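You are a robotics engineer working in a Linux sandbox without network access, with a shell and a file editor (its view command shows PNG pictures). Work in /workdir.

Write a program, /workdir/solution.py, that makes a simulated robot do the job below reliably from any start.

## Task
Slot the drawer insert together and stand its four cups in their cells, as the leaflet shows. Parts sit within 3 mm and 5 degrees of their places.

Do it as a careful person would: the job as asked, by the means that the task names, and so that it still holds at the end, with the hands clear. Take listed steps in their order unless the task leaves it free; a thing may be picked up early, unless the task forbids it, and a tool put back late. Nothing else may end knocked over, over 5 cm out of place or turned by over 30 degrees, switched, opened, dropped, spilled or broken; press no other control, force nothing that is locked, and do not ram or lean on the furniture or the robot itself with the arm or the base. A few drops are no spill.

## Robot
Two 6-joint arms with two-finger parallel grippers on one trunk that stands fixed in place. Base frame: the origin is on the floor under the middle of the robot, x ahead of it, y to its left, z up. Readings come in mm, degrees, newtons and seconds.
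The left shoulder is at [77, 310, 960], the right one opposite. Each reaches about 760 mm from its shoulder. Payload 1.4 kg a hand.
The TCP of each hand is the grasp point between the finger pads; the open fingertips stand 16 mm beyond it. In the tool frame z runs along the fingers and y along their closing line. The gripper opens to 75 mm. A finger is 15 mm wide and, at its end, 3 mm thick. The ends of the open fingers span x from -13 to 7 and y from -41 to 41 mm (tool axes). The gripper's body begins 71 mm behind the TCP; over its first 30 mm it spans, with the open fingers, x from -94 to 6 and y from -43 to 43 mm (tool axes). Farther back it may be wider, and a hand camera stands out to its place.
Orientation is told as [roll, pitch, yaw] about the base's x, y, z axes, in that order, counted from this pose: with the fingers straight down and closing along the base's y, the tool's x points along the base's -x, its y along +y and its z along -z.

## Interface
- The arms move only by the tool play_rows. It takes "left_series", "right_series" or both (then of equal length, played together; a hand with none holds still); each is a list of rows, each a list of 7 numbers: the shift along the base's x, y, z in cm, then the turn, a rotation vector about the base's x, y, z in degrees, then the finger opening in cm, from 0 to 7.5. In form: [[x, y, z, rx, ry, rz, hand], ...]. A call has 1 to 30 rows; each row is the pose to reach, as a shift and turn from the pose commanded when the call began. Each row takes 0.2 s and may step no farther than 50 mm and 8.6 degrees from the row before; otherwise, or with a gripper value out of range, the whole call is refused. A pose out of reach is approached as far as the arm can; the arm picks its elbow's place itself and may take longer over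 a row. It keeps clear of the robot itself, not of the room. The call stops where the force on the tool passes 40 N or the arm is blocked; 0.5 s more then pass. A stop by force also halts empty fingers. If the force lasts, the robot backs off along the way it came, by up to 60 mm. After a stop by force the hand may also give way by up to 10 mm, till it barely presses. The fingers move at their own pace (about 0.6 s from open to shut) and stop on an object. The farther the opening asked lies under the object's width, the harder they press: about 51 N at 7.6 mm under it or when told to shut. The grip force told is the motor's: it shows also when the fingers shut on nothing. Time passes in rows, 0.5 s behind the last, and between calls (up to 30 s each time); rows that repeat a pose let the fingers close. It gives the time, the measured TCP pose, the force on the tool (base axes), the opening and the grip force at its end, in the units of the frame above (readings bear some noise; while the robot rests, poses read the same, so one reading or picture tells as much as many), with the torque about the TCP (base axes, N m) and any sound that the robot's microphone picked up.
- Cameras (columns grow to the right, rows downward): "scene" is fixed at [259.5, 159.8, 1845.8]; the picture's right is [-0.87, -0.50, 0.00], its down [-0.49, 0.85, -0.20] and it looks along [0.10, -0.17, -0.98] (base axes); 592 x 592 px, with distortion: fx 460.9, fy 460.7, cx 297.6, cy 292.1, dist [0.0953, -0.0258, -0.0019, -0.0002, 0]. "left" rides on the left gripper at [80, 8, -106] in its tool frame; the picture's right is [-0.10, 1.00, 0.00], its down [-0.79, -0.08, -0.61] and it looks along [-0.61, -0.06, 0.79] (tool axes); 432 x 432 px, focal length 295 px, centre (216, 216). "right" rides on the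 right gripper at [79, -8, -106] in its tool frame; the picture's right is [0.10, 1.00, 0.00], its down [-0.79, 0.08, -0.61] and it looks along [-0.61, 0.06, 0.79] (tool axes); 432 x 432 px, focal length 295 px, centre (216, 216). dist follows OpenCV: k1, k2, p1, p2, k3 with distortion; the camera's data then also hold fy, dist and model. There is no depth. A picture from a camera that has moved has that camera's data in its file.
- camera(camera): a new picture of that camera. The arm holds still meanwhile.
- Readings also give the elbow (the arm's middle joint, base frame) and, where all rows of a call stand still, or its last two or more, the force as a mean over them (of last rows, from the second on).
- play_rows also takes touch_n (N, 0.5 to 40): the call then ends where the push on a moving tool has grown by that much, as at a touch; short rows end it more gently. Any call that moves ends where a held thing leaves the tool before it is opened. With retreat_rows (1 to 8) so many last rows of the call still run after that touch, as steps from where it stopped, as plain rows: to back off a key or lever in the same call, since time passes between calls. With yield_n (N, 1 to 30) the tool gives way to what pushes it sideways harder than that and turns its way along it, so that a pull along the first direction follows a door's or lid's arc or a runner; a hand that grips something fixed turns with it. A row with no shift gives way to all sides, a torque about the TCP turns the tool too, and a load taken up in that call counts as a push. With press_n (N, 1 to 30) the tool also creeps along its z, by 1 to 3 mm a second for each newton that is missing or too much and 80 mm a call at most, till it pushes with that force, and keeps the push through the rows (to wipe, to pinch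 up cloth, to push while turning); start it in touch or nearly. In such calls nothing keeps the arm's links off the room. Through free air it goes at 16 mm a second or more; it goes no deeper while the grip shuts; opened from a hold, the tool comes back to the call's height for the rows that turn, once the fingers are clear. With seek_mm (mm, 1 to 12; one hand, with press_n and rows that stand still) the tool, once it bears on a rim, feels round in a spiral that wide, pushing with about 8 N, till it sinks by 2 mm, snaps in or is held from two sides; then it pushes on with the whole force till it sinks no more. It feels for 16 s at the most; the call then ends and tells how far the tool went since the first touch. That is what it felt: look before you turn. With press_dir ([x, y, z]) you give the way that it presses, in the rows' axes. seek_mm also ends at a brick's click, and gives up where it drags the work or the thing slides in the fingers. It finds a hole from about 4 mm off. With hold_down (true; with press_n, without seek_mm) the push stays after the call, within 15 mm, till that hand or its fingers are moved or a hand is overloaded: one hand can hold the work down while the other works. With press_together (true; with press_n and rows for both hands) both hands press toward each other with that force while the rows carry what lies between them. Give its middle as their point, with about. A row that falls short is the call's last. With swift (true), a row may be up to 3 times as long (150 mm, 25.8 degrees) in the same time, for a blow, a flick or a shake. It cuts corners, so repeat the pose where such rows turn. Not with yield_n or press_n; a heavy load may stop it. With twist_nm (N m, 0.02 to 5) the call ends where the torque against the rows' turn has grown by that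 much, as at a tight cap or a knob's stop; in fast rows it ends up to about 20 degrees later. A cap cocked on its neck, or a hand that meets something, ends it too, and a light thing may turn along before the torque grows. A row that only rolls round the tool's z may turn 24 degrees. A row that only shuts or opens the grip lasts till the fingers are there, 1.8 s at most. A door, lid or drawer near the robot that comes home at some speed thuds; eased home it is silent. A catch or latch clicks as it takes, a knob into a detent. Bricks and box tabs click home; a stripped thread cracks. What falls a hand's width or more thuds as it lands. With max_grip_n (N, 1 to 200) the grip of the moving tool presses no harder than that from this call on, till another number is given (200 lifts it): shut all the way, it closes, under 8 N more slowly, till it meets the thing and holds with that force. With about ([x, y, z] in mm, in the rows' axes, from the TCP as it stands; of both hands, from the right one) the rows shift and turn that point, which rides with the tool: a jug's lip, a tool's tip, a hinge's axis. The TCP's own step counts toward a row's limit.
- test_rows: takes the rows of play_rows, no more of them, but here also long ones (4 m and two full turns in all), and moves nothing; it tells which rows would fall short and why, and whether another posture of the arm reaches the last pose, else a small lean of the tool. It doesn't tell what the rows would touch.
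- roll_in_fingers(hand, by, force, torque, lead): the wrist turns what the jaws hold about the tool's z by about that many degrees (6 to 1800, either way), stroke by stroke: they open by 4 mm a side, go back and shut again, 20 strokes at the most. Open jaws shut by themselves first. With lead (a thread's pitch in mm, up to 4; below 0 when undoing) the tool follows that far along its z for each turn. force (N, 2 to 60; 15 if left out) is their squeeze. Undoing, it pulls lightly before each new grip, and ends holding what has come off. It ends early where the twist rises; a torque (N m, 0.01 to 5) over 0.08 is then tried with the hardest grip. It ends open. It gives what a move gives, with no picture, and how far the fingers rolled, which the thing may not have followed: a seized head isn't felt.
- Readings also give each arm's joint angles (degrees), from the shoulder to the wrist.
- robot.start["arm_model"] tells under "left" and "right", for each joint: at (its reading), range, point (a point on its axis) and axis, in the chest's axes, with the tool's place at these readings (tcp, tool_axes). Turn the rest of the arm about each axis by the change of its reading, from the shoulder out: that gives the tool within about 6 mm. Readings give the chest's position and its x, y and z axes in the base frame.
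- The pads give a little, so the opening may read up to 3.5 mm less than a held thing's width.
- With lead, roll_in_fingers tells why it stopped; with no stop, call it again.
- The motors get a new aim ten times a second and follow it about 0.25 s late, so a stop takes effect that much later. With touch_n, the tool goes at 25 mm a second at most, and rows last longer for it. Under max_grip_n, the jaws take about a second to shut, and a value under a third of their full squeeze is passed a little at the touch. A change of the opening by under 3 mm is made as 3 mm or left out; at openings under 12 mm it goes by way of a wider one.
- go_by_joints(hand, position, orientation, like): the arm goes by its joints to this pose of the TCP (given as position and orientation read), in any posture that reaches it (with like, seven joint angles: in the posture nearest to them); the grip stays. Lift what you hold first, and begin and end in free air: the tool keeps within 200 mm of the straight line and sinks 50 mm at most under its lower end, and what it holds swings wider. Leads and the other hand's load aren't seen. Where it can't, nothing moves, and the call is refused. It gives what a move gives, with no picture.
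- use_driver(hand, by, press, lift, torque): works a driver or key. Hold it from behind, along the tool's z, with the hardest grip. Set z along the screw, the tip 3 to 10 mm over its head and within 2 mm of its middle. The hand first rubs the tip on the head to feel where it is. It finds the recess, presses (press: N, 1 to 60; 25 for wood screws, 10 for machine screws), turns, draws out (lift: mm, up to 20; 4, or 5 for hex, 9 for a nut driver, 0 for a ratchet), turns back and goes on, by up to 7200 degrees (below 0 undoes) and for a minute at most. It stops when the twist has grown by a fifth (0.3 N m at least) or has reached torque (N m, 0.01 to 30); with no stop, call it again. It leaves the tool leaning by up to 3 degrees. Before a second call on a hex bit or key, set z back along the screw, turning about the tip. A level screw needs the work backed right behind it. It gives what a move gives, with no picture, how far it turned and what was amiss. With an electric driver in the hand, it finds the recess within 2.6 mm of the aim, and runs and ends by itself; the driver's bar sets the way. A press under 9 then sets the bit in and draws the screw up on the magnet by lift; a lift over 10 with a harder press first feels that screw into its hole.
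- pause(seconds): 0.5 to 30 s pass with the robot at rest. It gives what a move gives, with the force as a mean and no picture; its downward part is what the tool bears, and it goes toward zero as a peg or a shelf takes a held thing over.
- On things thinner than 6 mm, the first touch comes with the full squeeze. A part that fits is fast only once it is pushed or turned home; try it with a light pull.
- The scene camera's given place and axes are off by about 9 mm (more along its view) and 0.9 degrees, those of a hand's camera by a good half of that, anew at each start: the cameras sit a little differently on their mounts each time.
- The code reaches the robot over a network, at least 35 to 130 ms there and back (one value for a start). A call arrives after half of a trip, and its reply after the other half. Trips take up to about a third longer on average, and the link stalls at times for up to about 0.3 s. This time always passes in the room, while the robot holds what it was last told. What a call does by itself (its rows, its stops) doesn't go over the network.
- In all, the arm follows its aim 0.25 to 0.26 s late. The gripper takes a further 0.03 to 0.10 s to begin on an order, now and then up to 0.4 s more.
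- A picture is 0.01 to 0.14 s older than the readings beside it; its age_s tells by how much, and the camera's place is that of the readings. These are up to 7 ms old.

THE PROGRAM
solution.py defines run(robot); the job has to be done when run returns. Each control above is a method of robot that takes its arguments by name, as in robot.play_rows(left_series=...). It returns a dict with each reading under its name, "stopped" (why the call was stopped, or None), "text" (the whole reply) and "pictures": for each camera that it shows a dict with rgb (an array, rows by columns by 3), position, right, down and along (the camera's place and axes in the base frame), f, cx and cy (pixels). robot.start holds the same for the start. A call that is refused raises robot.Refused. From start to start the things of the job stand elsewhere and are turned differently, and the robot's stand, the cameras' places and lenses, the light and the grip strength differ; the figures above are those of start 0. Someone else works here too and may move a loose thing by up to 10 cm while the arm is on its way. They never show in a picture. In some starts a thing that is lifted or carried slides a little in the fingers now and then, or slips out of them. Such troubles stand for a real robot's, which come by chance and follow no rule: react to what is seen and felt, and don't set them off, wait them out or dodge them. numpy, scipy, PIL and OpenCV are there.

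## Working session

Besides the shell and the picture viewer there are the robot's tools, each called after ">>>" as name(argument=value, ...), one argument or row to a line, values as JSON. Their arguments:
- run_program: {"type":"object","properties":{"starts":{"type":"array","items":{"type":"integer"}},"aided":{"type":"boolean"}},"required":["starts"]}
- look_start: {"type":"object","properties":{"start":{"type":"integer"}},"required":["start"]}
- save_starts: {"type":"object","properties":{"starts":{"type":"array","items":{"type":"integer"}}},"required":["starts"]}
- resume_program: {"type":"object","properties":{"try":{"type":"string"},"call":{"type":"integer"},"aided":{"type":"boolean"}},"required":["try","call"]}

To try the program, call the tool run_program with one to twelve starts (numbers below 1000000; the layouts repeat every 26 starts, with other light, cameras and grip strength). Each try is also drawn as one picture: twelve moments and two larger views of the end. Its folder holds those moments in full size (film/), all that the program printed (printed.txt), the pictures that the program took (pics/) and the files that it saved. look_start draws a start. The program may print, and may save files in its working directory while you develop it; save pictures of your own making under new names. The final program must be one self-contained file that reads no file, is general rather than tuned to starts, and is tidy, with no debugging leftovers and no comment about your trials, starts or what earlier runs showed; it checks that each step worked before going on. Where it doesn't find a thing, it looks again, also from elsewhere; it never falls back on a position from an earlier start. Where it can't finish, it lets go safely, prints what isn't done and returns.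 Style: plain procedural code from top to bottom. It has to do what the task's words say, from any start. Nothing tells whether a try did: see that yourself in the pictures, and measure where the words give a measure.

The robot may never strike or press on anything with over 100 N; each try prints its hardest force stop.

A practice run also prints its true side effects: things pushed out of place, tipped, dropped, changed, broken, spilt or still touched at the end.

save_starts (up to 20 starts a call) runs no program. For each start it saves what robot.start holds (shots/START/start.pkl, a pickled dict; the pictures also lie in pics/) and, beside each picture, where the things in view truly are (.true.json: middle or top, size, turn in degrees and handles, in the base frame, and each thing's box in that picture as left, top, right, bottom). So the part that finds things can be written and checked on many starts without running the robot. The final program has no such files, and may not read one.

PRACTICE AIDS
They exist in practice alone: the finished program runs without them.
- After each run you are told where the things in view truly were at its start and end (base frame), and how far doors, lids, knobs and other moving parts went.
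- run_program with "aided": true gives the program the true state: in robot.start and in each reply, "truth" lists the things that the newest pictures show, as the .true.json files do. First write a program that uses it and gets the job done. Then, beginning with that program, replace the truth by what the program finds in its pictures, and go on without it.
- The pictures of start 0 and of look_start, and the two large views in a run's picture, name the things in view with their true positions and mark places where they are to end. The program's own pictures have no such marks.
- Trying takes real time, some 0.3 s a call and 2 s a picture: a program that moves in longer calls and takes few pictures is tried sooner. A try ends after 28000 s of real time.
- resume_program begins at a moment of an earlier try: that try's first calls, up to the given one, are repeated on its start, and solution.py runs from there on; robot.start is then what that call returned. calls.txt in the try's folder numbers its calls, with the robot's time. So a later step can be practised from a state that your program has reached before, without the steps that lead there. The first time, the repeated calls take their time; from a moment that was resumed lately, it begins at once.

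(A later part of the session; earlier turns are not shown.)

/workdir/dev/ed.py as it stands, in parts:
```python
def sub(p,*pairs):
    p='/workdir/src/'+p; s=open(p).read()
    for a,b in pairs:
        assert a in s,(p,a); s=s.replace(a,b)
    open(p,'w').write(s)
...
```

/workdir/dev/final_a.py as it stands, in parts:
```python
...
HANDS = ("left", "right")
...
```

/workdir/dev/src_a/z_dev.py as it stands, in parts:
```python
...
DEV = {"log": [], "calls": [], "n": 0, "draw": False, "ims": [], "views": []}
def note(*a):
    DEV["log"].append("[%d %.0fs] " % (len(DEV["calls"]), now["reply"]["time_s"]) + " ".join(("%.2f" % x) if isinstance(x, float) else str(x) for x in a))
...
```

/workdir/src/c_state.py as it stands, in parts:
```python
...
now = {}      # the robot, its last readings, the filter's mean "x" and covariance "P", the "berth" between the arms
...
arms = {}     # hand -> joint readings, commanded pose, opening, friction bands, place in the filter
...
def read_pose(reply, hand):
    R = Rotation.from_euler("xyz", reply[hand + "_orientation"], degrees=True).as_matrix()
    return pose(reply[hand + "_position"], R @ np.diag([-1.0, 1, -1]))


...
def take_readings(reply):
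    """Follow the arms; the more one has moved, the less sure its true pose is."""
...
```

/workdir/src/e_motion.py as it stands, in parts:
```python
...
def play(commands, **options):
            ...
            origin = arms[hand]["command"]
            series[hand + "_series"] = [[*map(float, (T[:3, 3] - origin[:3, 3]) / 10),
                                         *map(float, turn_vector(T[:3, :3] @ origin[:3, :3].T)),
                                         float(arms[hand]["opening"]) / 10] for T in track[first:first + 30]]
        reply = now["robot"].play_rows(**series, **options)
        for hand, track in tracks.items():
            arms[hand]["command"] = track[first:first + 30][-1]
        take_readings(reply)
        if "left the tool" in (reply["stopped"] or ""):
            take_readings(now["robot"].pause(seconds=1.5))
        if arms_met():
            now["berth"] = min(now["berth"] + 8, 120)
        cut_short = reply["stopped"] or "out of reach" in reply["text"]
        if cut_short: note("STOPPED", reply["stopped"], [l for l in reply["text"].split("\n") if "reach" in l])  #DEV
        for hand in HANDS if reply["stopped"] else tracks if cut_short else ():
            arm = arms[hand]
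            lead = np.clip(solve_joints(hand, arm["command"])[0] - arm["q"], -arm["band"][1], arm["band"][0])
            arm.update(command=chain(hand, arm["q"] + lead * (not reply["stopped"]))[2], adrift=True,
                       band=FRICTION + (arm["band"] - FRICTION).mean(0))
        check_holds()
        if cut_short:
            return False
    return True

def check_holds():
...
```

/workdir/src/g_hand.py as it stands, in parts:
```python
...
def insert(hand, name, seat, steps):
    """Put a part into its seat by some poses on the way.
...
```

```bash
cd /workdir; cat src/c_state.py; cat dev/build.py; cat dev/x_slide.py
```

```text
# ---------------------------------------------------------------- the filter

now = {}      # the robot, its last readings, the filter's mean "x" and covariance "P", the "berth" between the arms
things = {}   # name -> parent, pose in the parent's frame, place in the filter, shape
arms = {}     # hand -> joint readings, commanded pose, opening, friction bands, place in the filter

PLAY = np.array([0.25, 0.1, 0.1, 0.15, 0.2, 0.2])   # slack between each motor and its link


def add_unknowns(mean, sigma):
    n, k = len(now["x"]), len(mean)
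    now["x"] = np.r_[now["x"], mean]
    now["P"] = np.pad(now["P"], (0, k))
    now["P"][n:, n:] = np.diag(np.square(sigma))
    return np.arange(n, n + k)


def declare(name, shape=None):
    things[name] = {"slot": add_unknowns(np.zeros(6), np.zeros(6)), "shape": shape, "parent": None,
                    "pose": np.eye(4), "known": False, "resets": 0}


def put(name, parent, T, sigma):
    """Place a thing anew, at pose T in its parent's frame and with that uncertainty."""
    things[name].update(parent=parent, pose=T, known=True)
    slot = things[name]["slot"]
    now["x"][slot] = now["P"][slot] = now["P"][:, slot] = 0
    loosen(name, sigma)


def known(name):
    return name is None or things[name]["known"] and known(things[name]["parent"])


def with_load(name):
    """A thing, and the parts that stand in it."""
    return [name] + [part for part, thing in things.items() if thing["parent"] == name and thing["known"]]


def size_of(name):
    """Half length, half width and height."""
    return things[name]["shape"]["size"]


def loosen(name, sigma):
    slot = things[name]["slot"]
    now["P"][slot, slot] += np.square(sigma)


def allow_slide(name, shift, angle, swing=0, drop=0):
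    """A held part may have dropped between the pads and swung about them, by about the guessed amounts."""
    slot, pads = things[name]["slot"], inv(things[name]["pose"])[:3, 3]
    slid = pose(pads, [0, swing, 0]) @ pose(-pads - [0, 0, drop]) @ pose(*now["x"][slot].reshape(2, 3))
    now["x"][slot] = difference(np.eye(4), slid)
    way = np.r_[np.radians(np.cross(pads - slid[:3, 3], [0, 1, 0])), 0, 1, 0]
    now["P"][np.ix_(slot, slot)] += np.outer(way, way) * angle ** 2
    loosen(name, [shift, 0.05, shift, 0.1, 0, 0.1])


def true_joints(hand, q, x):
    offset, slack, give = x[arms[hand]["slot"]].reshape(3, 6)
    return q + offset + slack + give * wrist_load(hand, q)


def true_tool(hand, q, x):
    mount, tool = (x[things[name]["slot"]] for name in (hand + " mount", hand))
    pivot = pose(shoulder_axis(hand))
    return (pivot @ pose(mount[:3], mount[3:]) @ inv(pivot) @ chain(hand, true_joints(hand, q, x))[2]
            @ pose(tool[:3], tool[3:]))


def where(name, x=None):
    """The true pose of a thing, as far as it is known."""
    x = now["x"] if x is None else x
    if name is None:
        return np.eye(4)
    if name in HANDS:
        return true_tool(name, arms[name]["q"], x)
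    thing = things[name]
    d = x[thing["slot"]]
    return where(thing["parent"], x) @ thing["pose"] @ pose(d[:3], d[3:])


def unknowns_of(name):
    if name is None:
        return []
    if name in HANDS:
        return [*things[name]["slot"], *things[name + " mount"]["slot"], *arms[name]["slot"]]
    return [*things[name]["slot"], *unknowns_of(things[name]["parent"])]


def sensitivity(name, seen_from):
    """How a thing's pose, as seen from another one, changes with each unknown."""
    x = now["x"]
    H = np.zeros((6, len(x)))
    back = inv(where(name)) @ where(seen_from)
    for i in set(unknowns_of(name)) ^ set(unknowns_of(seen_from)):
        y = x.copy()
        y[i] += 0.01
        D = back @ inv(where(seen_from, y)) @ where(name, y)
        H[:, i] = np.r_[D[:3, 3], np.degrees([D[2, 1], D[0, 2], D[1, 0]])] / 0.01
    return H


def joints_for(hand, T):
    """The joint readings at which the tool truly is at T, and the arm's stretch there."""
    aim = T
    for _ in range(4):
        q, stretch = solve_joints(hand, aim)
        aim = chain(hand, q)[2] @ inv(true_tool(hand, q, now["x"])) @ T
    return q, stretch


def read_pose(reply, hand):
    R = Rotation.from_euler("xyz", reply[hand + "_orientation"], degrees=True).as_matrix()
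    return pose(reply[hand + "_position"], R @ np.diag([-1.0, 1, -1]))


def read_joints(reply, hand):
    """Joint angles, made finer with the help of the position reading."""
    told = np.delete(reply[hand + "_joint angles"], 2)
    s = SIDE[hand]
    q = told * [-s, 1, 1, 1, s, -s] - [0, 0, 0, 0, 90 * s, 0]
    J = point_jacobian(hand, q)[:3]
    miss = reply[hand + "_position"] - chain(hand, q)[2][:3, 3]
    return q + J.T @ np.linalg.solve(J @ J.T + 9 * np.eye(3), miss)


def take_readings(reply):
    """Follow the arms; the more one has moved, the less sure its true pose is."""
    now["reply"] = {**now["reply"], **reply}
    for hand in HANDS:
        arm = arms[hand]
        q = read_joints(now["reply"], hand)
        step = q - arm["q"]
        arm.update(q=q, gap=now["reply"][hand + "_finger_gap"])
        slack = arm["slot"][6:12]
        kept = np.exp(-np.maximum(np.abs(step) - 0.04, 0) / (2 * PLAY))
        now["x"][slack] = kept * now["x"][slack] - (1 - kept) * np.sign(step) * PLAY * [0.8, 0, 0, 0, 0.5, 0.3]
        now["P"][slack] *= kept[:, None]
        now["P"][:, slack] *= kept
        now["P"][slack, slack] += (1 - kept ** 2) * (0.8 * PLAY) ** 2
        tool = things[hand]["slot"]
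        kept = np.exp(-norm(step) / 60)
        now["x"][tool] *= kept
        now["P"][tool] *= kept
        now["P"][:, tool] *= kept
        loosen(hand, np.sqrt(1 - kept ** 2) * np.array([1.2, 1.2, 1.2, 0.35, 0.35, 0.35]))


def camera_pose(picture):
    u, _, v = np.linalg.svd(np.array([picture["right"], picture["down"], picture["along"]]).T)
    return pose(picture["position"], u @ v)


def begin(robot):
    start = robot.start
    things.clear()
    arms.clear()
    now.update(robot=robot, reply=dict(start), x=np.zeros(0), P=np.zeros((0, 0)), random=np.random.default_rng(0),
               done={}, berth=80, variation=0)
    for hand in HANDS:
        slot = add_unknowns([0] * 12 + [0, 0, 0, 1, 1, 1], [1.2, 1.2, 1.5, 2.2, 1.8, 2.2, *PLAY, 0, 0, 0, 0.8, 1, 1.5])
        arms[hand] = {"slot": slot, "q": read_joints(start, hand), "command": read_pose(start, hand),
                      "gap": start[hand + "_finger_gap"], "opening": 75.0, "band": FRICTION.copy(), "holds": None,
                      "lost": None, "adrift": False}
        for name in (hand + " mount", hand, hand + " camera"):
            declare(name)
        declare(hand + " fingers", fingers_shape())
        put(hand + " mount", None, np.eye(4), [4, 4, 4, 0.5, 0.5, 0.5])
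        put(hand, None, np.eye(4), [1.2, 1.2, 1.2, 0.35, 0.35, 0.35])
        put(hand + " camera", hand, inv(read_pose(start, hand)) @ camera_pose(start["pictures"][hand]),
            [3.5, 3.5, 7, 0.45, 0.5, 0.45])
        put(hand + " fingers", hand, np.eye(4), np.zeros(6))
    declare("scene camera")
    put("scene camera", None, camera_pose(start["pictures"]["scene"]), [6, 6, 13, 0.7, 0.7, 0.7])
    declare("table", make_shape([TABLE_EDGE, 1100, -1500, 700, -30, 0], TABLE_TOP))
    put("table", None, pose([0, 0, TABLE_Z]), np.zeros(6))
    declare("frame", frame_shape(1))
    declare("rack", rack_shape())
    declare("holder", holder_shape())
    for name in (*RACK, "bar", *CUPS):
        declare(name, part_shape(name))
    for name, y in RACK.items():
        put(name, "rack", pose([0, y, 0]), [2, 0.5, 0.1, 1, 0.05, 0.2])
    put("bar", "holder", np.eye(4), [2, 0.5, 0.1, 1, 0.05, 0.2])


"""build.py [final] [extra files...]: concatenate src into solution.py"""
import sys,glob,os,re
args=sys.argv[1:]; final='final' in args; extra=[a for a in args if a!='final']
files=[f for f in sorted(glob.glob('/workdir/src/[a-y]_*.py'))]
src=''.join(open(f).read() for f in files+extra)
if final:
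    src=''.join(l for l in src.splitlines(True) if not l.rstrip().endswith('#DEV')).rstrip()+'\n'
else:
    src+='\n'+open('/workdir/src/z_dev.py').read()
open('/workdir/solution.py','w').write(src); compile(src,'solution.py','exec'); print(len(src.splitlines()),'lines')

# ---- practice only: stage slid holds
ST = {"odd": None, "had": set()}
_take, _rise, _lift_board = take, rise, lift_board
def st_rng():
    if "rng" not in ST:
        ST["rng"] = np.random.default_rng(int(now["robot"].start["pictures"]["scene"]["rgb"].astype(np.int64).sum()) % 1000003)
    return ST["rng"]
def take(hand, name, grip, hover, opening, force):
    if name in CUPS or name in ST["had"] or things[name]["parent"] not in ("rack", "holder"):
        return _take(hand, name, grip, hover, opening, force)
    ST["had"].add(name); r = st_rng()
    most = 20
    swing, drop = [(r.uniform(12, 30), r.uniform(0, 8)), (r.uniform(0, 8), r.uniform(10, most)), (r.uniform(8, 22), r.uniform(8, 18))][r.integers(3)]
    if name == "bar": drop = min(drop, 12)
    odd = pose(grip[:3, 3] + [0, 0, drop], turn([0, -swing, 0]) @ grip[:3, :3])
    _take(hand, name, odd, hover, opening, force)
    things[name]["grip"] = hand, raised(grip, 2), hover, opening, force
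    ST["odd"] = grip, where(name) @ grip
    note("   STAGED", name, drop, swing)
def rise(hand, height):
    if ST["odd"] is None: return _rise(hand, height)
    (grip, tool), ST["odd"] = ST["odd"], None
    name = arms[hand]["holds"]
    goal = drawn_in(hand, raised(tool, height))
    slide(hand, raised(where(hand), 30), pose(goal[:3, 3], where(hand)[:3, :3]), pace=12, free=False)
    slide(hand, goal)
    put(name, hand, inv(grip), [1.5, 0.4, 1.5, 0.5, 0.8, 0.5])
```

```bash
cd /workdir; grep -h "STOPPED" runs/*/*/printed.txt 2>/dev/null | sed -E 's/^[0-9. ]+//' | sed -E 's/[-0-9.]+/N/g' | sort | uniq -c | sort -rn | head -20; ls runs | tail -5; cat dev/stops2.py | head -60
```

```text
034_start1007
035_start1004
035_start1005
035_start1006
035_start1007
"""is the command after a stop the pose of that reply? Cartesian offset fitted to the leads before and after"""
import sys,glob,pickle,numpy as np; sys.path.insert(0,'/workdir/dev'); import replay
np.set_printoptions(precision=1,suppress=True,linewidth=200)
S=replay.module('/workdir/solution.py')
def offset(rows):
    if len(rows)<40: return None
    A=np.array([r[0] for r in rows]); b=np.array([r[1] for r in rows])
    X=np.c_[A,[r[2] for r in rows]]
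    return np.linalg.lstsq(X,b,rcond=None)[0][:6]
for d in sorted(glob.glob('/workdir/runs/0*')):
    k=int(d[14:17])
    if k<5 or k in(24,34,35): continue
    try: s,calls=pickle.load(open(d+'/calls.pkl','rb'))
    except Exception: continue
    if not any('out of reach' in c[2]['text'] for c in calls): continue
    cmd={h:S.read_pose(s,h) for h in S.HANDS}; q0={h:S.read_joints(s,h) for h in S.HANDS}; seg=[({h:[] for h in S.HANDS},'start',0)]
    for i,(n,kw,rep) in enumerate(calls,1):
        if n!='play_rows': continue
        if rep['stopped'] or 'out of reach' in rep['text']:
            seg.append(({h:[] for h in S.HANDS},(rep['stopped'] or [l for l in rep['text'].split('\n') if 'of reach' in l][0][55:]).replace('the arm would ','').replace('short by ','')[:90],'of %d'%len(list(kw.values())[0]),i,list(kw)[0][0]))
            for h in S.HANDS:
                if rep['stopped']: cmd[h]=S.read_pose(rep,h)
                elif h+'_series' in kw: r=kw[h+'_series'][-1]; cmd[h]=S.pose(cmd[h][:3,3]+10*np.array(r[:3]),S.turn(r[3:6])@cmd[h][:3,:3])
                q0[h]=S.read_joints(rep,h)
            continue
        for h in S.HANDS:
            if h+'_series' in kw:
                r=kw[h+'_series'][-1]; cmd[h]=S.pose(cmd[h][:3,3]+10*np.array(r[:3]),S.turn(r[3:6])@cmd[h][:3,:3])
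                q=S.read_joints(rep,h); Ji=np.linalg.inv(S.point_jacobian(h,q)); lead=S.solve_joints(h,cmd[h])[0]-q
                for j in range(6):
                    if abs(q[j]-q0[h][j])>0.5 and np.sign(lead[j])==np.sign(q[j]-q0[h][j]) or abs(q[j]-q0[h][j])>0.5 and len(kw[h+'_series'])<8:
                        sg=np.sign(q[j]-q0[h][j]); seg[-1][0][h].append((Ji[j],lead[j]-sg*S.FRICTION[int(sg<0),j],sg*np.eye(6)[j]))
                q0[h]=q
    for g in seg[1:4]: o=offset(g[0]['left' if g[-1]=='l' else 'right']); print(d[14:],*g[1:],None if o is None else o.round(1))
```

```bash
cd /workdir; cat runs/*/printed.txt 2>/dev/null | grep "STOPPED" | sed -E 's/^[0-9. ]+//' | sed -E 's/[-0-9.]+/N/g' | cut -c1-220 | sort | uniq -c | sort -rn | head -20
```

```text
(no output)
```

```bash
cd /workdir; ls runs/035_start1007; cat src/z_dev.py; cat dev/stops.py | head -30
```

```text
calls.pkl
calls.txt
film
film.png
log.txt
pics
printed.txt
solution.py
import pickle, time, os, traceback
np.set_printoptions(precision=2, suppress=True, linewidth=200)
DEV = {"log": [], "calls": [], "n": 0, "draw": False, "ims": [], "views": []}
def note(*a):
    DEV["log"].append("[%d %.0fs] " % (len(DEV["calls"]), now["reply"]["time_s"]) + " ".join(("%.2f" % x) if isinstance(x, float) else str(x) for x in a))
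def truth(tag, name):
    rep = now["robot"].camera(camera="scene")
    note("   TRUTH", tag, name)
def overlay(view, fit, k=2):
    im = cv2.resize(view["picture"]["rgb"], None, fx=k, fy=k, interpolation=cv2.INTER_CUBIC)[..., ::-1].copy()
    m = cv2.resize(view["mask"].astype(np.uint8), None, fx=k, fy=k, interpolation=0)
    cv2.drawContours(im, cv2.findContours(m, cv2.RETR_LIST, cv2.CHAIN_APPROX_SIMPLE)[0], -1, (255, 80, 0), 1)
    if fit:
        f = lambda q: tuple(np.rint(((q + .5) * k - .5) * 16).astype(int).tolist())
        for p, t, s in zip(fit["edges"]["pixels"], fit["edges"]["tangent"], fit["support"]):
            cv2.line(im, f(p - t * .7), f(p + t * .7), (0, 255, 0) if s > .4 else (255, 0, 255), 1, cv2.LINE_AA, 4)
    return im
def trace_fit(view, found, fit):
    note("  fit", view["camera"][:-7], "u%.1f" % norm(fit["u"]), " ".join("%s:%.0f/%d" % (n.replace(" ", ""), s.sum(), len(s)) for n, s in found.items()))
    if DEV["draw"]:
        DEV["ims"].append((len(DEV["calls"]), view["camera"][:-7], list(found), all(len(s) < 10 or s.mean() > .47 for s in found.values()), cv2.imencode(".jpg", overlay(view, fit))[1]))
class Recorder:
    def __init__(s, robot):
        s.r = robot; s.start = robot.start; s.Refused = robot.Refused; DEV["start"] = s.slim(robot.start)
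    def slim(s, rep):
        return {**{k: v for k, v in rep.items() if k != "pictures"}, "pictures": {c: {k: v for k, v in p.items() if k != "rgb"} for c, p in rep.get("pictures", {}).items()}}
    def __getattr__(s, name):
        def call(**kw):
            rep = getattr(s.r, name)(**kw); DEV["calls"].append((name, kw, s.slim(rep))); return rep
        return call
_run = run
def run(robot):
    t = time.process_time()
    try: _run(Recorder(robot))
    except Exception: DEV["log"].append(traceback.format_exc()); print(traceback.format_exc()[-600:])
    DEV["log"].append("cpu %.0f" % (time.process_time() - t))
    if not DEV.get("replay"):
        open("log.txt", "w").write("\n".join(DEV["log"]) + "\n")
        pickle.dump((DEV["start"], DEV["calls"]), open("calls.pkl", "wb"))
"""is the command after a stop the pose of that reply? Cartesian offset fitted to the leads before and after"""
import sys,glob,pickle,numpy as np; sys.path.insert(0,'/workdir/dev'); import replay
np.set_printoptions(precision=1,suppress=True,linewidth=200)
S=replay.module('/workdir/solution.py')
def offset(rows):
    if len(rows)<40: return None
    A=np.array([r[0] for r in rows]); b=np.array([r[1] for r in rows])
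    X=np.c_[A,[r[2] for r in rows]]
    return np.linalg.lstsq(X,b,rcond=None)[0][:6]
for d in sorted(glob.glob('/workdir/runs/0*')):
    k=int(d[14:17])
    if k<12 or k in(24,34,35): continue
    try: s,calls=pickle.load(open(d+'/calls.pkl','rb'))
    except Exception: continue
    if not any(c[2].get('stopped') for c in calls): continue
    cmd={h:S.read_pose(s,h) for h in S.HANDS}; q0={h:S.read_joints(s,h) for h in S.HANDS}; seg=[({h:[] for h in S.HANDS},'start',0)]
    for i,(n,kw,rep) in enumerate(calls,1):
        if n!='play_rows': continue
        if rep['stopped'] or 'out of reach' in rep['text']:
            seg.append(({h:[] for h in S.HANDS},(rep['stopped'] or 'REACH')[15:70],i,list(kw)[0][0]))
            for h in S.HANDS:
                if h+'_series' in kw or 'both' in sys.argv: cmd[h]=S.read_pose(rep,h)
                q0[h]=S.read_joints(rep,h)
            continue
        for h in S.HANDS:
            if h+'_series' in kw:
                r=kw[h+'_series'][-1]; cmd[h]=S.pose(cmd[h][:3,3]+10*np.array(r[:3]),S.turn(r[3:6])@cmd[h][:3,:3])
                q=S.read_joints(rep,h); Ji=np.linalg.inv(S.point_jacobian(h,q)); lead=S.solve_joints(h,cmd[h])[0]-q
                for j in range(6):
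                    if abs(q[j]-q0[h][j])>0.5 and np.sign(lead[j])==np.sign(q[j]-q0[h][j]) or abs(q[j]-q0[h][j])>0.5 and len(kw[h+'_series'])<8:
```

```bash
cd /workdir; cat runs/*/log.txt 2>/dev/null | grep "STOPPED" | sed -E 's/^\[[^]]*\] //' | sed -E 's/[-0-9.]+/N/g' | cut -c1-260 | sort | uniq -c | sort -rn | head -20
```

```text
    203 STOPPED None ['left hand out of reach, approached as far as the arm can: row N (row N: the arm would meet the other arm; short by N mm and N degrees)']
     75 STOPPED the held thing left the tool []
     25 STOPPED None ['right hand out of reach, approached as far as the arm can: row N (row N: the arm would meet the other arm; short by N mm and N degrees)']
      8 STOPPED stopped in row N (left hand): the held thing left the tool; the commanded pose is now the measured one []
      3 STOPPED None ["right hand out of reach, approached as far as the arm can: row N (row N: the arm can't take that pose from this posture; short by N mm and N degrees)"]
      3 STOPPED None ["left hand out of reach, approached as far as the arm can: row N (row N: the arm can't take that pose from this posture; short by N mm and N degrees)"]
      2 STOPPED None ["left hand out of reach, approached as far as the arm can: row N (row N: the arm would meet the robot's body; short by N mm and N degrees)"]
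      1 STOPPED stopped in row N (right hand): the held thing left the tool; the commanded pose is now the measured one []
      1 STOPPED None ['right hand out of reach, approached as far as the arm can: row N (row N: joint N at its end (N is at the shoulder); short by N mm and N degrees)']
      1 STOPPED None ['left hand out of reach, approached as far as the arm can: row N (row N: joint N at its end (N is at the shoulder); short by N mm and N degrees)']
```

```bash
cd /workdir; cat dev/ed.py; python3 - <<'E'
import sys; sys.path.insert(0,'dev')
from ed import *
sub('src/e_motion.py',
('''        if "left the tool" in (reply["stopped"] or ""):
            take_readings(now["robot"].pause(seconds=1.5))
''','''        if "left the tool" in (reply["stopped"] or ""):
            note("STOPPED", reply["stopped"])  #DEV
            for hand in HANDS:
                arms[hand]["command"] = read_pose(reply, hand)
            take_readings(now["robot"].pause(seconds=1.5))
            check_holds()
            return False
'''))
E
grep -n "left the tool" -A8 src/e_motion.py | head -30
```

```text
def sub(p,*pairs):
    p='/workdir/src/'+p; s=open(p).read()
    for a,b in pairs:
        assert a in s,(p,a); s=s.replace(a,b)
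    open(p,'w').write(s)
def cut(p,a,b,new):
    p='/workdir/src/'+p; s=open(p).read(); i=s.index(a); j=s.index(b,i) if b else len(s); open(p,'w').write(s[:i]+new+s[j:])
31:        if "left the tool" in (reply["stopped"] or ""):
32-            take_readings(now["robot"].pause(seconds=1.5))
33-        if arms_met():
34-            now["berth"] = min(now["berth"] + 8, 120)
35-        cut_short = reply["stopped"] or "out of reach" in reply["text"]
36-        if cut_short: note("STOPPED", reply["stopped"], [l for l in reply["text"].split("\n") if "reach" in l])  #DEV
37-        for hand in HANDS if reply["stopped"] else tracks if cut_short else ():
38-            arm = arms[hand]
39-            lead = np.clip(solve_joints(hand, arm["command"])[0] - arm["q"], -arm["band"][1], arm["band"][0])Traceback (most recent call last):
  File "<stdin>", line 3, in <module>
  File "/workdir/dev/ed.py", line 2, in sub
    p='/workdir/src/'+p; s=open(p).read()
                           ~~~~^^^
FileNotFoundError: [Errno 2] No such file or directory: '/workdir/src/src/e_motion.py'
```

```bash
cd /workdir; python3 - <<'E'
import sys; sys.path.insert(0,'dev')
from ed import *
sub('e_motion.py',
('''        if "left the tool" in (reply["stopped"] or ""):
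            take_readings(now["robot"].pause(seconds=1.5))
''','''        if "left the tool" in (reply["stopped"] or ""):
            note("STOPPED", reply["stopped"])  #DEV
            for hand in HANDS:
                arms[hand]["command"] = read_pose(reply, hand)
            take_readings(now["robot"].pause(seconds=1.5))
            check_holds()
            return False
'''))
E
python3 dev/build.py; sed -n 340,350p <(cat src/g_hand.py src/h_job.py); cat dev/evs.py | head -50; cat dev/sl.py
```

```text
1910 lines
    set_opening(hand, 20)
    put(name, parent, place, [4, 0.5, 0, 0, 0, 0])
    truth("stands", name)  #DEV
    shut_on(hand, name, grip, [2 * size_of(name)[1]], 200)
    count_as_held(hand, name)


def lift_board(hand, name, grip, hover):
    """Take a board and lift it under the other hand's eye. If it slides far in the fingers, grip it anew."""
    take(hand, name, grip, hover, 22, 200)
    watcher = OTHER[hand]
"""evs.py run: the notable events of each try, and the true cup offsets before the push and at the end"""
import sys,glob,re,pickle,numpy as np; sys.path.insert(0,'/workdir/dev'); import tr
for d in sorted(glob.glob(f'/workdir/runs/{int(sys.argv[1]):03d}_start*')):
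    s,calls=pickle.load(open(d+'/calls.pkl','rb')); L=open(d+'/log.txt').read().split('\n'); ev=[]; offs={}; cur=''
    for l in L:
        m=re.search(r'===== (fit_board )?(\w+( cup)? \d|bar)',l)
        if m and 'stand' not in l: cur=m[2].replace(' ','')
        n=l[1:].split(' ')[0]
        if 'ROCK' in l: ev.append(f"{n}:{cur} rock->{re.search(r'high (.*?) ',l)[1]}")
        elif 'NOT IN' in l or 'AGAIN' in l or 'MISHAP' in l or 'DROPPED' in l or 'Traceback' in l or 'STOPPED' in l: ev.append(f"{n}:{cur} "+re.sub(r'\s+',' ',l.split('] ',1)[-1]).strip()[:90])
        m=re.match(r'\[(\d+) .*TRUTH (before push|end)',l)
        if m and calls[int(m[1])-1][2].get('truth'): offs[m[2]]=' '.join('%.1f'%np.linalg.norm(o[:2]) for k,o in sorted(tr.offsets(tr.things(calls[int(m[1])-1][2])).items()))
    print(d.split('_')[-1],'missed',sum('MISSED' in l for l in L),offs,L[-2]); [print('     ',e) for e in ev]
"""sl.py run: staged slides and what became of them"""
import sys,glob,re,pickle,numpy as np; sys.path.insert(0,'/workdir/dev'); import tr
for d in sorted(glob.glob(f'/workdir/runs/{int(sys.argv[1]):03d}_start*')):
    s,calls=pickle.load(open(d+'/calls.pkl','rb')); out=d.split('_')[-1]
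    for l in open(d+'/log.txt'):
        n=int(l[1:].split(' ')[0]) if l[0]=='[' else 0; t=re.sub(r'\s+',' ',l.split('] ',1)[-1]).strip()
        if 'STAGED' in t: out+='\n  %d %s |'%(n,t[7:])
        elif t.startswith('===== fit_board') and len(sys.argv)>2: out+='\n  %d %s |'%(n,t[16:])
        elif t.startswith(('SLID','LIFTED')): m=re.match(r'(\w+) \[(.*)\] (\S+) (\S+)',t); out+=' %s%s %.0f %.0f°'%(m[1],'' if re.search('short|long|bar',m[2]) else ' UNSEEN',float(m[3]),float(m[4]))
        elif 'TRUTH stands' in t and calls[n-1][2].get('truth'):
            T=[k for k in tr.things(calls[n-1][2]) if re.search('divider|bar',k['name']) and (k['centre'][1]>150 or k['centre'][1]<-140) and (abs(k['centre'][0]-525)>1 or k['centre'][2] not in(765,757) or k['tilt']>0)]
            out+=' stands'+str([(k['centre'],k['tilt']) for k in T])
        elif 'TRUTH dropped' in t and calls[n-1][2].get('truth'):
            T=[k for k in tr.things(calls[n-1][2]) if re.search('divider|bar|cup',k['name']) and (k['tilt']>1 or k['centre'][2] not in(765,757,771,773,779,789))]
            out+=' lies'+str([(k['name'][:6],k['centre'],k['tilt']) for k in T])
        elif 'slipped' in t: out+=' slipped'
        elif re.search('MISHAP|DROPPED|NOT IN|Traceback|AGAIN',t): out+=' <%d %s>'%(n,t[:60])
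    print(out)
```

>>> run_program(
  starts=[1013,1014,1015,1016,1017,1018,1019,1020,1021,1022,1023,1024],
  aided=true,
)

```text
start 1013: the program ran to its end; ended at 1047 s after 630 calls; force stops 0; side effects: none; picture: runs/036_start1013/film.png
truly, at the start (base frame, mm): insert frame middle [552.0, 7.0, 768.0], turned 94.0 degrees; short divider middle [525.0, 279.0, 765.0], turned 0.0 degrees; short divider middle [525.0, 211.0, 765.0], turned 0.0 degrees; long divider middle [525.0, 313.0, 765.0], turned 0.0 degrees; long divider middle [525.0, 245.0, 765.0], turned 0.0 degrees; long divider middle [525.0, 177.0, 765.0], turned 0.0 degrees; walnut rest bar middle [525.0, -160.0, 757.0], turned 0.0 degrees; teal insert cup middle [497.0, -250.0, 773.0], turned -179.0 degrees; white insert cup middle [396.0, -213.0, 773.0], turned -101.0 degrees; white insert cup middle [691.0, -205.0, 773.0], turned 103.0 degrees; teal insert cup middle [649.0, -336.0, 773.0], turned -113.0 degrees; brown mailer left front ear middle [397.0, -478.0, 741.0], turned to -0.0 degrees (shut 90.0, open 0.0); brown mailer front wall middle [396.0, -600.0, 741.0], turned to 0.0 degrees (shut 90.0, open 0.0); brown mailer left outer wall middle [490.0, -469.0, 741.0], turned to 0.0 degrees (shut 90.0, open 0.0); brown mailer left wall top middle [490.0, -433.0, 741.0], turned to 0.0 degrees (shut 90.0, open 0.0); brown mailer left inner wall middle [490.0, -398.0, 741.0], turned to 0.0 degrees (shut 90.0, open 0.0)
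truly, at the end (base frame, mm): insert frame middle [528.0, 6.0, 768.0], turned 91.0 degrees; short divider middle [513.0, 6.0, 771.0], turned -89.0 degrees; short divider middle [450.0, 5.0, 771.0], turned -89.0 degrees; long divider middle [528.0, -54.0, 771.0], turned -179.0 degrees; long divider middle [527.0, 6.0, 771.0], turned -179.0 degrees; long divider middle [527.0, 67.0, 771.0], turned -179.0 degrees; walnut rest bar middle [598.0, 8.0, 789.0], turned 91.0 degrees; teal insert cup middle [480.0, 96.0, 779.0], turned -89.0 degrees; white insert cup middle [482.0, -24.0, 779.0], turned -89.0 degrees; white insert cup middle [418.0, 36.0, 779.0], turned -179.0 degrees; teal insert cup middle [420.0, -86.0, 779.0], turned -89.0 degrees; brown mailer left front ear middle [397.0, -478.0, 741.0], turned to -0.0 degrees (shut 90.0, open 0.0); brown mailer front wall middle [396.0, -600.0, 741.0], turned to 0.0 degrees (shut 90.0, open 0.0); brown mailer left wall top middle [490.0, -433.0, 741.0], turned to 0.0 degrees (shut 90.0, open 0.0); brown mailer left outer wall middle [490.0, -469.0, 741.0], turned to 0.0 degrees (shut 90.0, open 0.0); brown mailer left inner wall middle [490.0, -398.0, 741.0], turned to 0.0 degrees (shut 90.0, open 0.0)
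truly, parts that move: brown mailer left front ear turns from 90 (shut) to 0 (open) degrees: -0 at the start, -0 to -0 on the way, -0 at the end; brown mailer front wall turns from 90 (shut) to 0 (open) degrees: 0 at the start, 0 to 0 on the way, 0 at the end; brown mailer left outer wall turns from 90 (shut) to 0 (open) degrees: 0 at the start, 0 to 0 on the way, 0 at the end; brown mailer left wall top turns from 90 (shut) to 0 (open) degrees: 0 at the start, 0 to 0 on the way, 0 at the end; brown mailer left inner wall turns from 90 (shut) to 0 (open) degrees: 0 at the start, 0 to 0 on the way, 0 at the end; brown mailer left back ear turns from 90 (shut) to 0 (open) degrees: 0 at the start, 0 to 0 on the way, 0 at the end; brown mailer left lid wing turns from 90 (shut) to 0 (open) degrees: 0 at the start, 0 to 0 on the way, 0 at the end
All dividers, the bar and the cups are in their places.

start 1014: the program ran to its end; ended at 881 s after 598 calls; force stops 0; side effects: none; picture: runs/036_start1014/film.png
truly, at the start (base frame, mm): insert frame middle [520.0, 0.0, 768.0], turned -91.0 degrees; short divider middle [525.0, 279.0, 765.0], turned 0.0 degrees; short divider middle [525.0, 211.0, 765.0], turned 0.0 degrees; long divider middle [525.0, 313.0, 765.0], turned 0.0 degrees; long divider middle [525.0, 245.0, 765.0], turned 0.0 degrees; long divider middle [525.0, 177.0, 765.0], turned 0.0 degrees; walnut rest bar middle [525.0, -160.0, 757.0], turned 0.0 degrees; teal insert cup middle [720.0, -299.0, 773.0], turned -161.0 degrees; white insert cup middle [365.0, -224.0, 773.0], turned 28.0 degrees; white insert cup middle [454.0, -305.0, 773.0], turned -87.0 degrees; teal insert cup middle [371.0, -310.0, 773.0], turned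 -159.0 degrees; brown mailer left inner wall middle [490.0, -398.0, 741.0], turned to 0.0 degrees (shut 90.0, open 0.0); brown mailer left wall top middle [490.0, -433.0, 741.0], turned to 0.0 degrees (shut 90.0, open 0.0); brown mailer left front ear middle [397.0, -478.0, 741.0], turned to -0.0 degrees (shut 90.0, open 0.0); brown mailer left outer wall middle [490.0, -469.0, 741.0], turned to 0.0 degrees (shut 90.0, open 0.0); brown mailer left back ear middle [583.0, -478.0, 741.0], turned to 0.0 degrees (shut 90.0, open 0.0)
truly, at the end (base frame, mm): insert frame middle [496.0, 7.0, 768.0], turned -91.0 degrees; short divider middle [510.0, 7.0, 771.0], turned -91.0 degrees; short divider middle [573.0, 6.0, 771.0], turned -91.0 degrees; long divider middle [496.0, 68.0, 771.0], turned -1.0 degrees; long divider middle [495.0, 7.0, 771.0], turned -1.0 degrees; long divider middle [494.0, -53.0, 771.0], turned -1.0 degrees; walnut rest bar middle [425.0, 8.0, 789.0], turned 89.0 degrees; teal insert cup middle [540.0, -85.0, 779.0], turned 179.0 degrees; white insert cup middle [605.0, -24.0, 779.0], turned -1.0 degrees; white insert cup middle [542.0, 36.0, 779.0], turned -91.0 degrees; teal insert cup middle [607.0, 96.0, 779.0], turned -91.0 degrees; brown mailer left front ear middle [397.0, -478.0, 741.0], turned to -0.0 degrees (shut 90.0, open 0.0); brown mailer front wall middle [396.0, -600.0, 741.0], turned to 0.0 degrees (shut 90.0, open 0.0); brown mailer left wall top middle [490.0, -433.0, 741.0], turned to 0.0 degrees (shut 90.0, open 0.0); brown mailer left outer wall middle [490.0, -469.0, 741.0], turned to 0.0 degrees (shut 90.0, open 0.0); brown mailer left inner wall middle [490.0, -398.0, 741.0], turned to 0.0 degrees (shut 90.0, open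 0.0)
truly, parts that move: brown mailer left inner wall turns from 90 (shut) to 0 (open) degrees: 0 at the start, 0 to 0 on the way, 0 at the end; brown mailer left wall top turns from 90 (shut) to 0 (open) degrees: 0 at the start, 0 to 0 on the way, 0 at the end; brown mailer left front ear turns from 90 (shut) to 0 (open) degrees: -0 at the start, -0 to -0 on the way, -0 at the end; brown mailer left outer wall turns from 90 (shut) to 0 (open) degrees: 0 at the start, 0 to 0 on the way, 0 at the end; brown mailer left back ear turns from 90 (shut) to 0 (open) degrees: 0 at the start, 0 to 0 on the way, 0 at the end; brown mailer front wall turns from 90 (shut) to 0 (open) degrees: 0 at the start, 0 to 0 on the way, 0 at the end; brown mailer right front ear turns from 90 (shut) to 0 (open) degrees: -0 at the start, -0 to -0 on the way, -0 at the end; brown mailer left lid wing turns from 90 (shut) to 0 (open) degrees: 0 at the start, 0 to 0 on the way, 0 at the end
All dividers, the bar and the cups are in their places.

start 1015: the program ran to its end; ended at 969 s after 605 calls; force stops 0; side effects: none; picture: runs/036_start1015/film.png
truly, at the start (base frame, mm): insert frame middle [545.0, 61.0, 768.0], turned -91.0 degrees; short divider middle [525.0, 329.0, 765.0], turned 0.0 degrees; short divider middle [525.0, 261.0, 765.0], turned 0.0 degrees; long divider middle [525.0, 363.0, 765.0], turned 0.0 degrees; long divider middle [525.0, 295.0, 765.0], turned 0.0 degrees; long divider middle [525.0, 227.0, 765.0], turned 0.0 degrees; walnut rest bar middle [525.0, -110.0, 757.0], turned 0.0 degrees; teal insert cup middle [376.0, -276.0, 773.0], turned 129.0 degrees; white insert cup middle [424.0, -176.0, 773.0], turned -85.0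 degrees; white insert cup middle [582.0, -165.0, 773.0], turned -134.0 degrees; teal insert cup middle [537.0, -255.0, 773.0], turned 2.0 degrees; brown mailer left front ear middle [397.0, -428.0, 741.0], turned to -0.0 degrees (shut 90.0, open 0.0); brown mailer front wall middle [396.0, -550.0, 741.0], turned to 0.0 degrees (shut 90.0, open 0.0); brown mailer left outer wall middle [490.0, -419.0, 741.0], turned to 0.0 degrees (shut 90.0, open 0.0); brown mailer left wall top middle [490.0, -383.0, 741.0], turned to 0.0 degrees (shut 90.0, open 0.0); brown mailer middle [490.0, -550.0, 741.0], turned -90.0 degrees
truly, at the end (base frame, mm): insert frame middle [522.0, 58.0, 768.0], turned -90.0 degrees; short divider middle [537.0, 58.0, 771.0], turned -90.0 degrees; short divider middle [600.0, 58.0, 771.0], turned -90.0 degrees; long divider middle [522.0, 118.0, 771.0], turned 0.0 degrees; long divider middle [522.0, 58.0, 771.0], turned 0.0 degrees; long divider middle [522.0, -3.0, 771.0], turned 0.0 degrees; walnut rest bar middle [452.0, 57.0, 789.0], turned 90.0 degrees; teal insert cup middle [632.0, 147.0, 779.0], turned 180.0 degrees; white insert cup middle [630.0, 28.0, 779.0], turned 0.0 degrees; white insert cup middle [568.0, 88.0, 779.0], turned 180.0 degrees; teal insert cup middle [568.0, -33.0, 779.0], turned 0.0 degrees; brown mailer left front ear middle [397.0, -428.0, 741.0], turned to -0.0 degrees (shut 90.0, open 0.0); brown mailer front wall middle [396.0, -550.0, 741.0], turned to 0.0 degrees (shut 90.0, open 0.0); brown mailer left outer wall middle [490.0, -419.0, 741.0], turned to 0.0 degrees (shut 90.0, open 0.0); brown mailer left wall top middle [490.0, -383.0, 741.0], turned to 0.0 degrees (shut 90.0, open 0.0); brown mailer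 left inner wall middle [490.0, -348.0, 741.0], turned to 0.0 degrees (shut 90.0, open 0.0)
truly, parts that move: brown mailer left front ear turns from 90 (shut) to 0 (open) degrees: -0 at the start, -0 to -0 on the way, -0 at the end; brown mailer front wall turns from 90 (shut) to 0 (open) degrees: 0 at the start, 0 to 0 on the way, 0 at the end; brown mailer left outer wall turns from 90 (shut) to 0 (open) degrees: 0 at the start, 0 to 0 on the way, 0 at the end; brown mailer left wall top turns from 90 (shut) to 0 (open) degrees: 0 at the start, 0 to 0 on the way, 0 at the end; brown mailer left inner wall turns from 90 (shut) to 0 (open) degrees: 0 at the start, 0 to 0 on the way, 0 at the end; brown mailer left back ear turns from 90 (shut) to 0 (open) degrees: 0 at the start, 0 to 0 on the way, 0 at the end; brown mailer left lid wing turns from 90 (shut) to 0 (open) degrees: 0 at the start, 0 to 0 on the way, 0 at the end
All dividers, the bar and the cups are in their places.

start 1016: the program ran to its end; ended at 860 s after 586 calls; force stops 0; side effects: none; picture: runs/036_start1016/film.png
truly, at the start (base frame, mm): insert frame middle [504.0, -95.0, 768.0], turned -84.0 degrees; short divider middle [525.0, 179.0, 765.0], turned 0.0 degrees; short divider middle [525.0, 111.0, 765.0], turned 0.0 degrees; long divider middle [525.0, 213.0, 765.0], turned 0.0 degrees; long divider middle [525.0, 145.0, 765.0], turned 0.0 degrees; long divider middle [525.0, 77.0, 765.0], turned 0.0 degrees; walnut rest bar middle [525.0, -260.0, 757.0], turned 0.0 degrees; teal insert cup middle [439.0, -406.0, 773.0], turned -86.0 degrees; white insert cup middle [571.0, -322.0, 773.0], turned -95.0 degrees; white insert cup middle [659.0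, -335.0, 773.0], turned -55.0 degrees; teal insert cup middle [672.0, -419.0, 773.0], turned 165.0 degrees; brown mailer left inner wall middle [490.0, -498.0, 741.0], turned to 0.0 degrees (shut 90.0, open 0.0); brown mailer left wall top middle [490.0, -533.0, 741.0], turned to 0.0 degrees (shut 90.0, open 0.0); brown mailer left front ear middle [397.0, -578.0, 741.0], turned to -0.0 degrees (shut 90.0, open 0.0); brown mailer left outer wall middle [490.0, -569.0, 741.0], turned to 0.0 degrees (shut 90.0, open 0.0); brown mailer left back ear middle [582.0, -578.0, 741.0], turned to 0.0 degrees (shut 90.0, open 0.0)
truly, at the end (base frame, mm): insert frame middle [478.0, -92.0, 768.0], turned -90.0 degrees; short divider middle [494.0, -92.0, 771.0], turned -90.0 degrees; short divider middle [557.0, -92.0, 771.0], turned -90.0 degrees; long divider middle [479.0, -31.0, 771.0], turned 0.0 degrees; long divider middle [479.0, -92.0, 771.0], turned 0.0 degrees; long divider middle [478.0, -153.0, 771.0], turned 0.0 degrees; walnut rest bar middle [409.0, -91.0, 789.0], turned 90.0 degrees; teal insert cup middle [588.0, -2.0, 779.0], turned -91.0 degrees; white insert cup middle [588.0, -123.0, 779.0], turned -90.0 degrees; white insert cup middle [525.0, -62.0, 779.0], turned -90.0 degrees; teal insert cup middle [526.0, -184.0, 779.0], turned 179.0 degrees; brown mailer left front ear middle [397.0, -578.0, 741.0], turned to -0.0 degrees (shut 90.0, open 0.0); brown mailer left inner wall middle [490.0, -498.0, 741.0], turned to 0.0 degrees (shut 90.0, open 0.0); brown mailer left wall top middle [490.0, -533.0, 741.0], turned to 0.0 degrees (shut 90.0, open 0.0); brown mailer left outer wall middle [490.0, -569.0, 741.0], turned to 0.0 degrees (shut 90.0,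 open 0.0); brown mailer front wall middle [396.0, -700.0, 741.0], turned to 0.0 degrees (shut 90.0, open 0.0)
truly, parts that move: brown mailer left inner wall turns from 90 (shut) to 0 (open) degrees: 0 at the start, 0 to 0 on the way, 0 at the end; brown mailer left wall top turns from 90 (shut) to 0 (open) degrees: 0 at the start, 0 to 0 on the way, 0 at the end; brown mailer left front ear turns from 90 (shut) to 0 (open) degrees: -0 at the start, -0 to -0 on the way, -0 at the end; brown mailer left outer wall turns from 90 (shut) to 0 (open) degrees: 0 at the start, 0 to 0 on the way, 0 at the end; brown mailer left back ear turns from 90 (shut) to 0 (open) degrees: 0 at the start, 0 to 0 on the way, 0 at the end; brown mailer front wall turns from 90 (shut) to 0 (open) degrees: 0 at the start, 0 to 0 on the way, 0 at the end; brown mailer left lid wing turns from 90 (shut) to 0 (open) degrees: 0 at the start, 0 to 0 on the way, 0 at the end
All dividers, the bar and the cups are in their places.

start 1017: the program ran to its end; ended at 941 s after 614 calls; force stops 0; side effects: none; picture: runs/036_start1017/film.png
truly, at the start (base frame, mm): insert frame middle [499.0, -97.0, 768.0], turned -93.0 degrees; short divider middle [525.0, 179.0, 765.0], turned 0.0 degrees; short divider middle [525.0, 111.0, 765.0], turned 0.0 degrees; long divider middle [525.0, 213.0, 765.0], turned 0.0 degrees; long divider middle [525.0, 145.0, 765.0], turned 0.0 degrees; long divider middle [525.0, 77.0, 765.0], turned 0.0 degrees; walnut rest bar middle [525.0, -260.0, 757.0], turned 0.0 degrees; teal insert cup middle [689.0, -347.0, 773.0], turned 77.0 degrees; white insert cup middle [354.0, -297.0, 773.0], turned -14.0 degrees; white insert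 cup middle [517.0, -360.0, 773.0], turned -175.0 degrees; teal insert cup middle [410.0, -392.0, 773.0], turned 84.0 degrees; brown mailer left inner wall middle [490.0, -498.0, 741.0], turned to 0.0 degrees (shut 90.0, open 0.0); brown mailer left wall top middle [490.0, -533.0, 741.0], turned to 0.0 degrees (shut 90.0, open 0.0); brown mailer left outer wall middle [490.0, -569.0, 741.0], turned to 0.0 degrees (shut 90.0, open 0.0)
truly, at the end (base frame, mm): insert frame middle [475.0, -90.0, 768.0], turned -91.0 degrees; short divider middle [490.0, -90.0, 771.0], turned -91.0 degrees; short divider middle [553.0, -92.0, 771.0], turned -91.0 degrees; long divider middle [476.0, -29.0, 771.0], turned -1.0 degrees; long divider middle [475.0, -90.0, 771.0], turned -1.0 degrees; long divider middle [474.0, -151.0, 771.0], turned -1.0 degrees; walnut rest bar middle [405.0, -88.0, 789.0], turned 89.0 degrees; teal insert cup middle [521.0, -182.0, 779.0], turned 89.0 degrees; white insert cup middle [586.0, -122.0, 779.0], turned -1.0 degrees; white insert cup middle [523.0, -59.0, 779.0], turned 179.0 degrees; teal insert cup middle [586.0, -1.0, 779.0], turned 89.0 degrees; brown mailer left front ear middle [397.0, -578.0, 741.0], turned to -0.0 degrees (shut 90.0, open 0.0); brown mailer left inner wall middle [490.0, -498.0, 741.0], turned to 0.0 degrees (shut 90.0, open 0.0); brown mailer left wall top middle [490.0, -533.0, 741.0], turned to 0.0 degrees (shut 90.0, open 0.0); brown mailer left outer wall middle [490.0, -569.0, 741.0], turned to 0.0 degrees (shut 90.0, open 0.0); brown mailer front wall middle [396.0, -700.0, 741.0], turned to 0.0 degrees (shut 90.0, open 0.0)
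truly, parts that move: brown mailer left inner wall turns from 90 (shut) to 0 (open) degrees: 0 at the start, 0 to 0 on the way, 0 at the end; brown mailer left wall top turns from 90 (shut) to 0 (open) degrees: 0 at the start, 0 to 0 on the way, 0 at the end; brown mailer left outer wall turns from 90 (shut) to 0 (open) degrees: 0 at the start, 0 to 0 on the way, 0 at the end; brown mailer left front ear turns from 90 (shut) to 0 (open) degrees: -0 at the start, -0 to -0 on the way, -0 at the end; brown mailer left back ear turns from 90 (shut) to 0 (open) degrees: 0 at the start, 0 to 0 on the way, 0 at the end; brown mailer left lid wing turns from 90 (shut) to 0 (open) degrees: 0 at the start, 0 to 0 on the way, 0 at the end; brown mailer front wall turns from 90 (shut) to 0 (open) degrees: 0 at the start, 0 to 0 on the way, 0 at the end
All dividers, the bar and the cups are in their places.

start 1018: the program ran to its end; ended at 1012 s after 671 calls; force stops 0; side effects: none; picture: runs/036_start1018/film.png
truly, at the start (base frame, mm): insert frame middle [495.0, -7.0, 768.0], turned -91.0 degrees; short divider middle [525.0, 279.0, 765.0], turned 0.0 degrees; short divider middle [525.0, 211.0, 765.0], turned 0.0 degrees; long divider middle [525.0, 313.0, 765.0], turned 0.0 degrees; long divider middle [525.0, 245.0, 765.0], turned 0.0 degrees; long divider middle [525.0, 177.0, 765.0], turned 0.0 degrees; walnut rest bar middle [525.0, -160.0, 757.0], turned 0.0 degrees; teal insert cup middle [592.0, -213.0, 773.0], turned -4.0 degrees; white insert cup middle [416.0, -228.0, 773.0], turned -72.0 degrees; white insert cup middle [388.0, -334.0, 773.0], turned -162.0 degrees; teal insert cup middle [644.0, -296.0, 773.0], turned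 139.0 degrees; brown mailer left front ear middle [397.0, -478.0, 741.0], turned to -0.0 degrees (shut 90.0, open 0.0); brown mailer front wall middle [396.0, -600.0, 741.0], turned to 0.0 degrees (shut 90.0, open 0.0); brown mailer left outer wall middle [490.0, -469.0, 741.0], turned to 0.0 degrees (shut 90.0, open 0.0); brown mailer left wall top middle [490.0, -433.0, 741.0], turned to 0.0 degrees (shut 90.0, open 0.0); brown mailer left inner wall middle [490.0, -398.0, 741.0], turned to 0.0 degrees (shut 90.0, open 0.0)
truly, at the end (base frame, mm): insert frame middle [469.0, 7.0, 768.0], turned -91.0 degrees; short divider middle [485.0, 6.0, 771.0], turned -91.0 degrees; short divider middle [548.0, 6.0, 771.0], turned -91.0 degrees; long divider middle [470.0, 67.0, 771.0], turned -1.0 degrees; long divider middle [470.0, 6.0, 771.0], turned -1.0 degrees; long divider middle [469.0, -54.0, 771.0], turned -1.0 degrees; walnut rest bar middle [400.0, 7.0, 789.0], turned 89.0 degrees; teal insert cup middle [581.0, 96.0, 779.0], turned 90.0 degrees; white insert cup middle [517.0, 37.0, 779.0], turned -90.0 degrees; white insert cup middle [578.0, -25.0, 779.0], turned 180.0 degrees; teal insert cup middle [513.0, -85.0, 779.0], turned 179.0 degrees; brown mailer left front ear middle [397.0, -478.0, 741.0], turned to -0.0 degrees (shut 90.0, open 0.0); brown mailer front wall middle [396.0, -600.0, 741.0], turned to 0.0 degrees (shut 90.0, open 0.0); brown mailer left wall top middle [490.0, -433.0, 741.0], turned to 0.0 degrees (shut 90.0, open 0.0); brown mailer left outer wall middle [490.0, -469.0, 741.0], turned to 0.0 degrees (shut 90.0, open 0.0); brown mailer left inner wall middle [490.0, -398.0, 741.0], turned to 0.0 degrees (shut 90.0, open 0.0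)
truly, parts that move: brown mailer left front ear turns from 90 (shut) to 0 (open) degrees: -0 at the start, -0 to -0 on the way, -0 at the end; brown mailer front wall turns from 90 (shut) to 0 (open) degrees: 0 at the start, 0 to 0 on the way, 0 at the end; brown mailer left outer wall turns from 90 (shut) to 0 (open) degrees: 0 at the start, 0 to 0 on the way, 0 at the end; brown mailer left wall top turns from 90 (shut) to 0 (open) degrees: 0 at the start, 0 to 0 on the way, 0 at the end; brown mailer left inner wall turns from 90 (shut) to 0 (open) degrees: 0 at the start, 0 to 0 on the way, 0 at the end; brown mailer left back ear turns from 90 (shut) to 0 (open) degrees: 0 at the start, 0 to 0 on the way, 0 at the end; brown mailer left lid wing turns from 90 (shut) to 0 (open) degrees: 0 at the start, 0 to 0 on the way, 0 at the end
All dividers, the bar and the cups are in their places.

start 1019: the program ran to its end; ended at 1002 s after 645 calls; force stops 0; side effects: none; picture: runs/036_start1019/film.png
truly, at the start (base frame, mm): insert frame middle [508.0, 65.0, 768.0], turned -87.0 degrees; short divider middle [525.0, 329.0, 765.0], turned 0.0 degrees; short divider middle [525.0, 261.0, 765.0], turned 0.0 degrees; long divider middle [525.0, 363.0, 765.0], turned 0.0 degrees; long divider middle [525.0, 295.0, 765.0], turned 0.0 degrees; long divider middle [525.0, 227.0, 765.0], turned 0.0 degrees; walnut rest bar middle [525.0, -110.0, 757.0], turned 0.0 degrees; teal insert cup middle [588.0, -196.0, 773.0], turned 20.0 degrees; white insert cup middle [504.0, -230.0, 773.0], turned 84.0 degrees; white insert cup middle [703.0, -178.0, 773.0], turned 2.0 degrees; teal insert cup middle [383.0, -212.0, 773.0], turned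 145.0 degrees; brown mailer left front ear middle [397.0, -428.0, 741.0], turned to -0.0 degrees (shut 90.0, open 0.0); brown mailer front wall middle [396.0, -550.0, 741.0], turned to 0.0 degrees (shut 90.0, open 0.0); brown mailer left outer wall middle [490.0, -419.0, 741.0], turned to 0.0 degrees (shut 90.0, open 0.0); brown mailer left wall top middle [490.0, -383.0, 741.0], turned to 0.0 degrees (shut 90.0, open 0.0); brown mailer middle [490.0, -550.0, 741.0], turned -90.0 degrees
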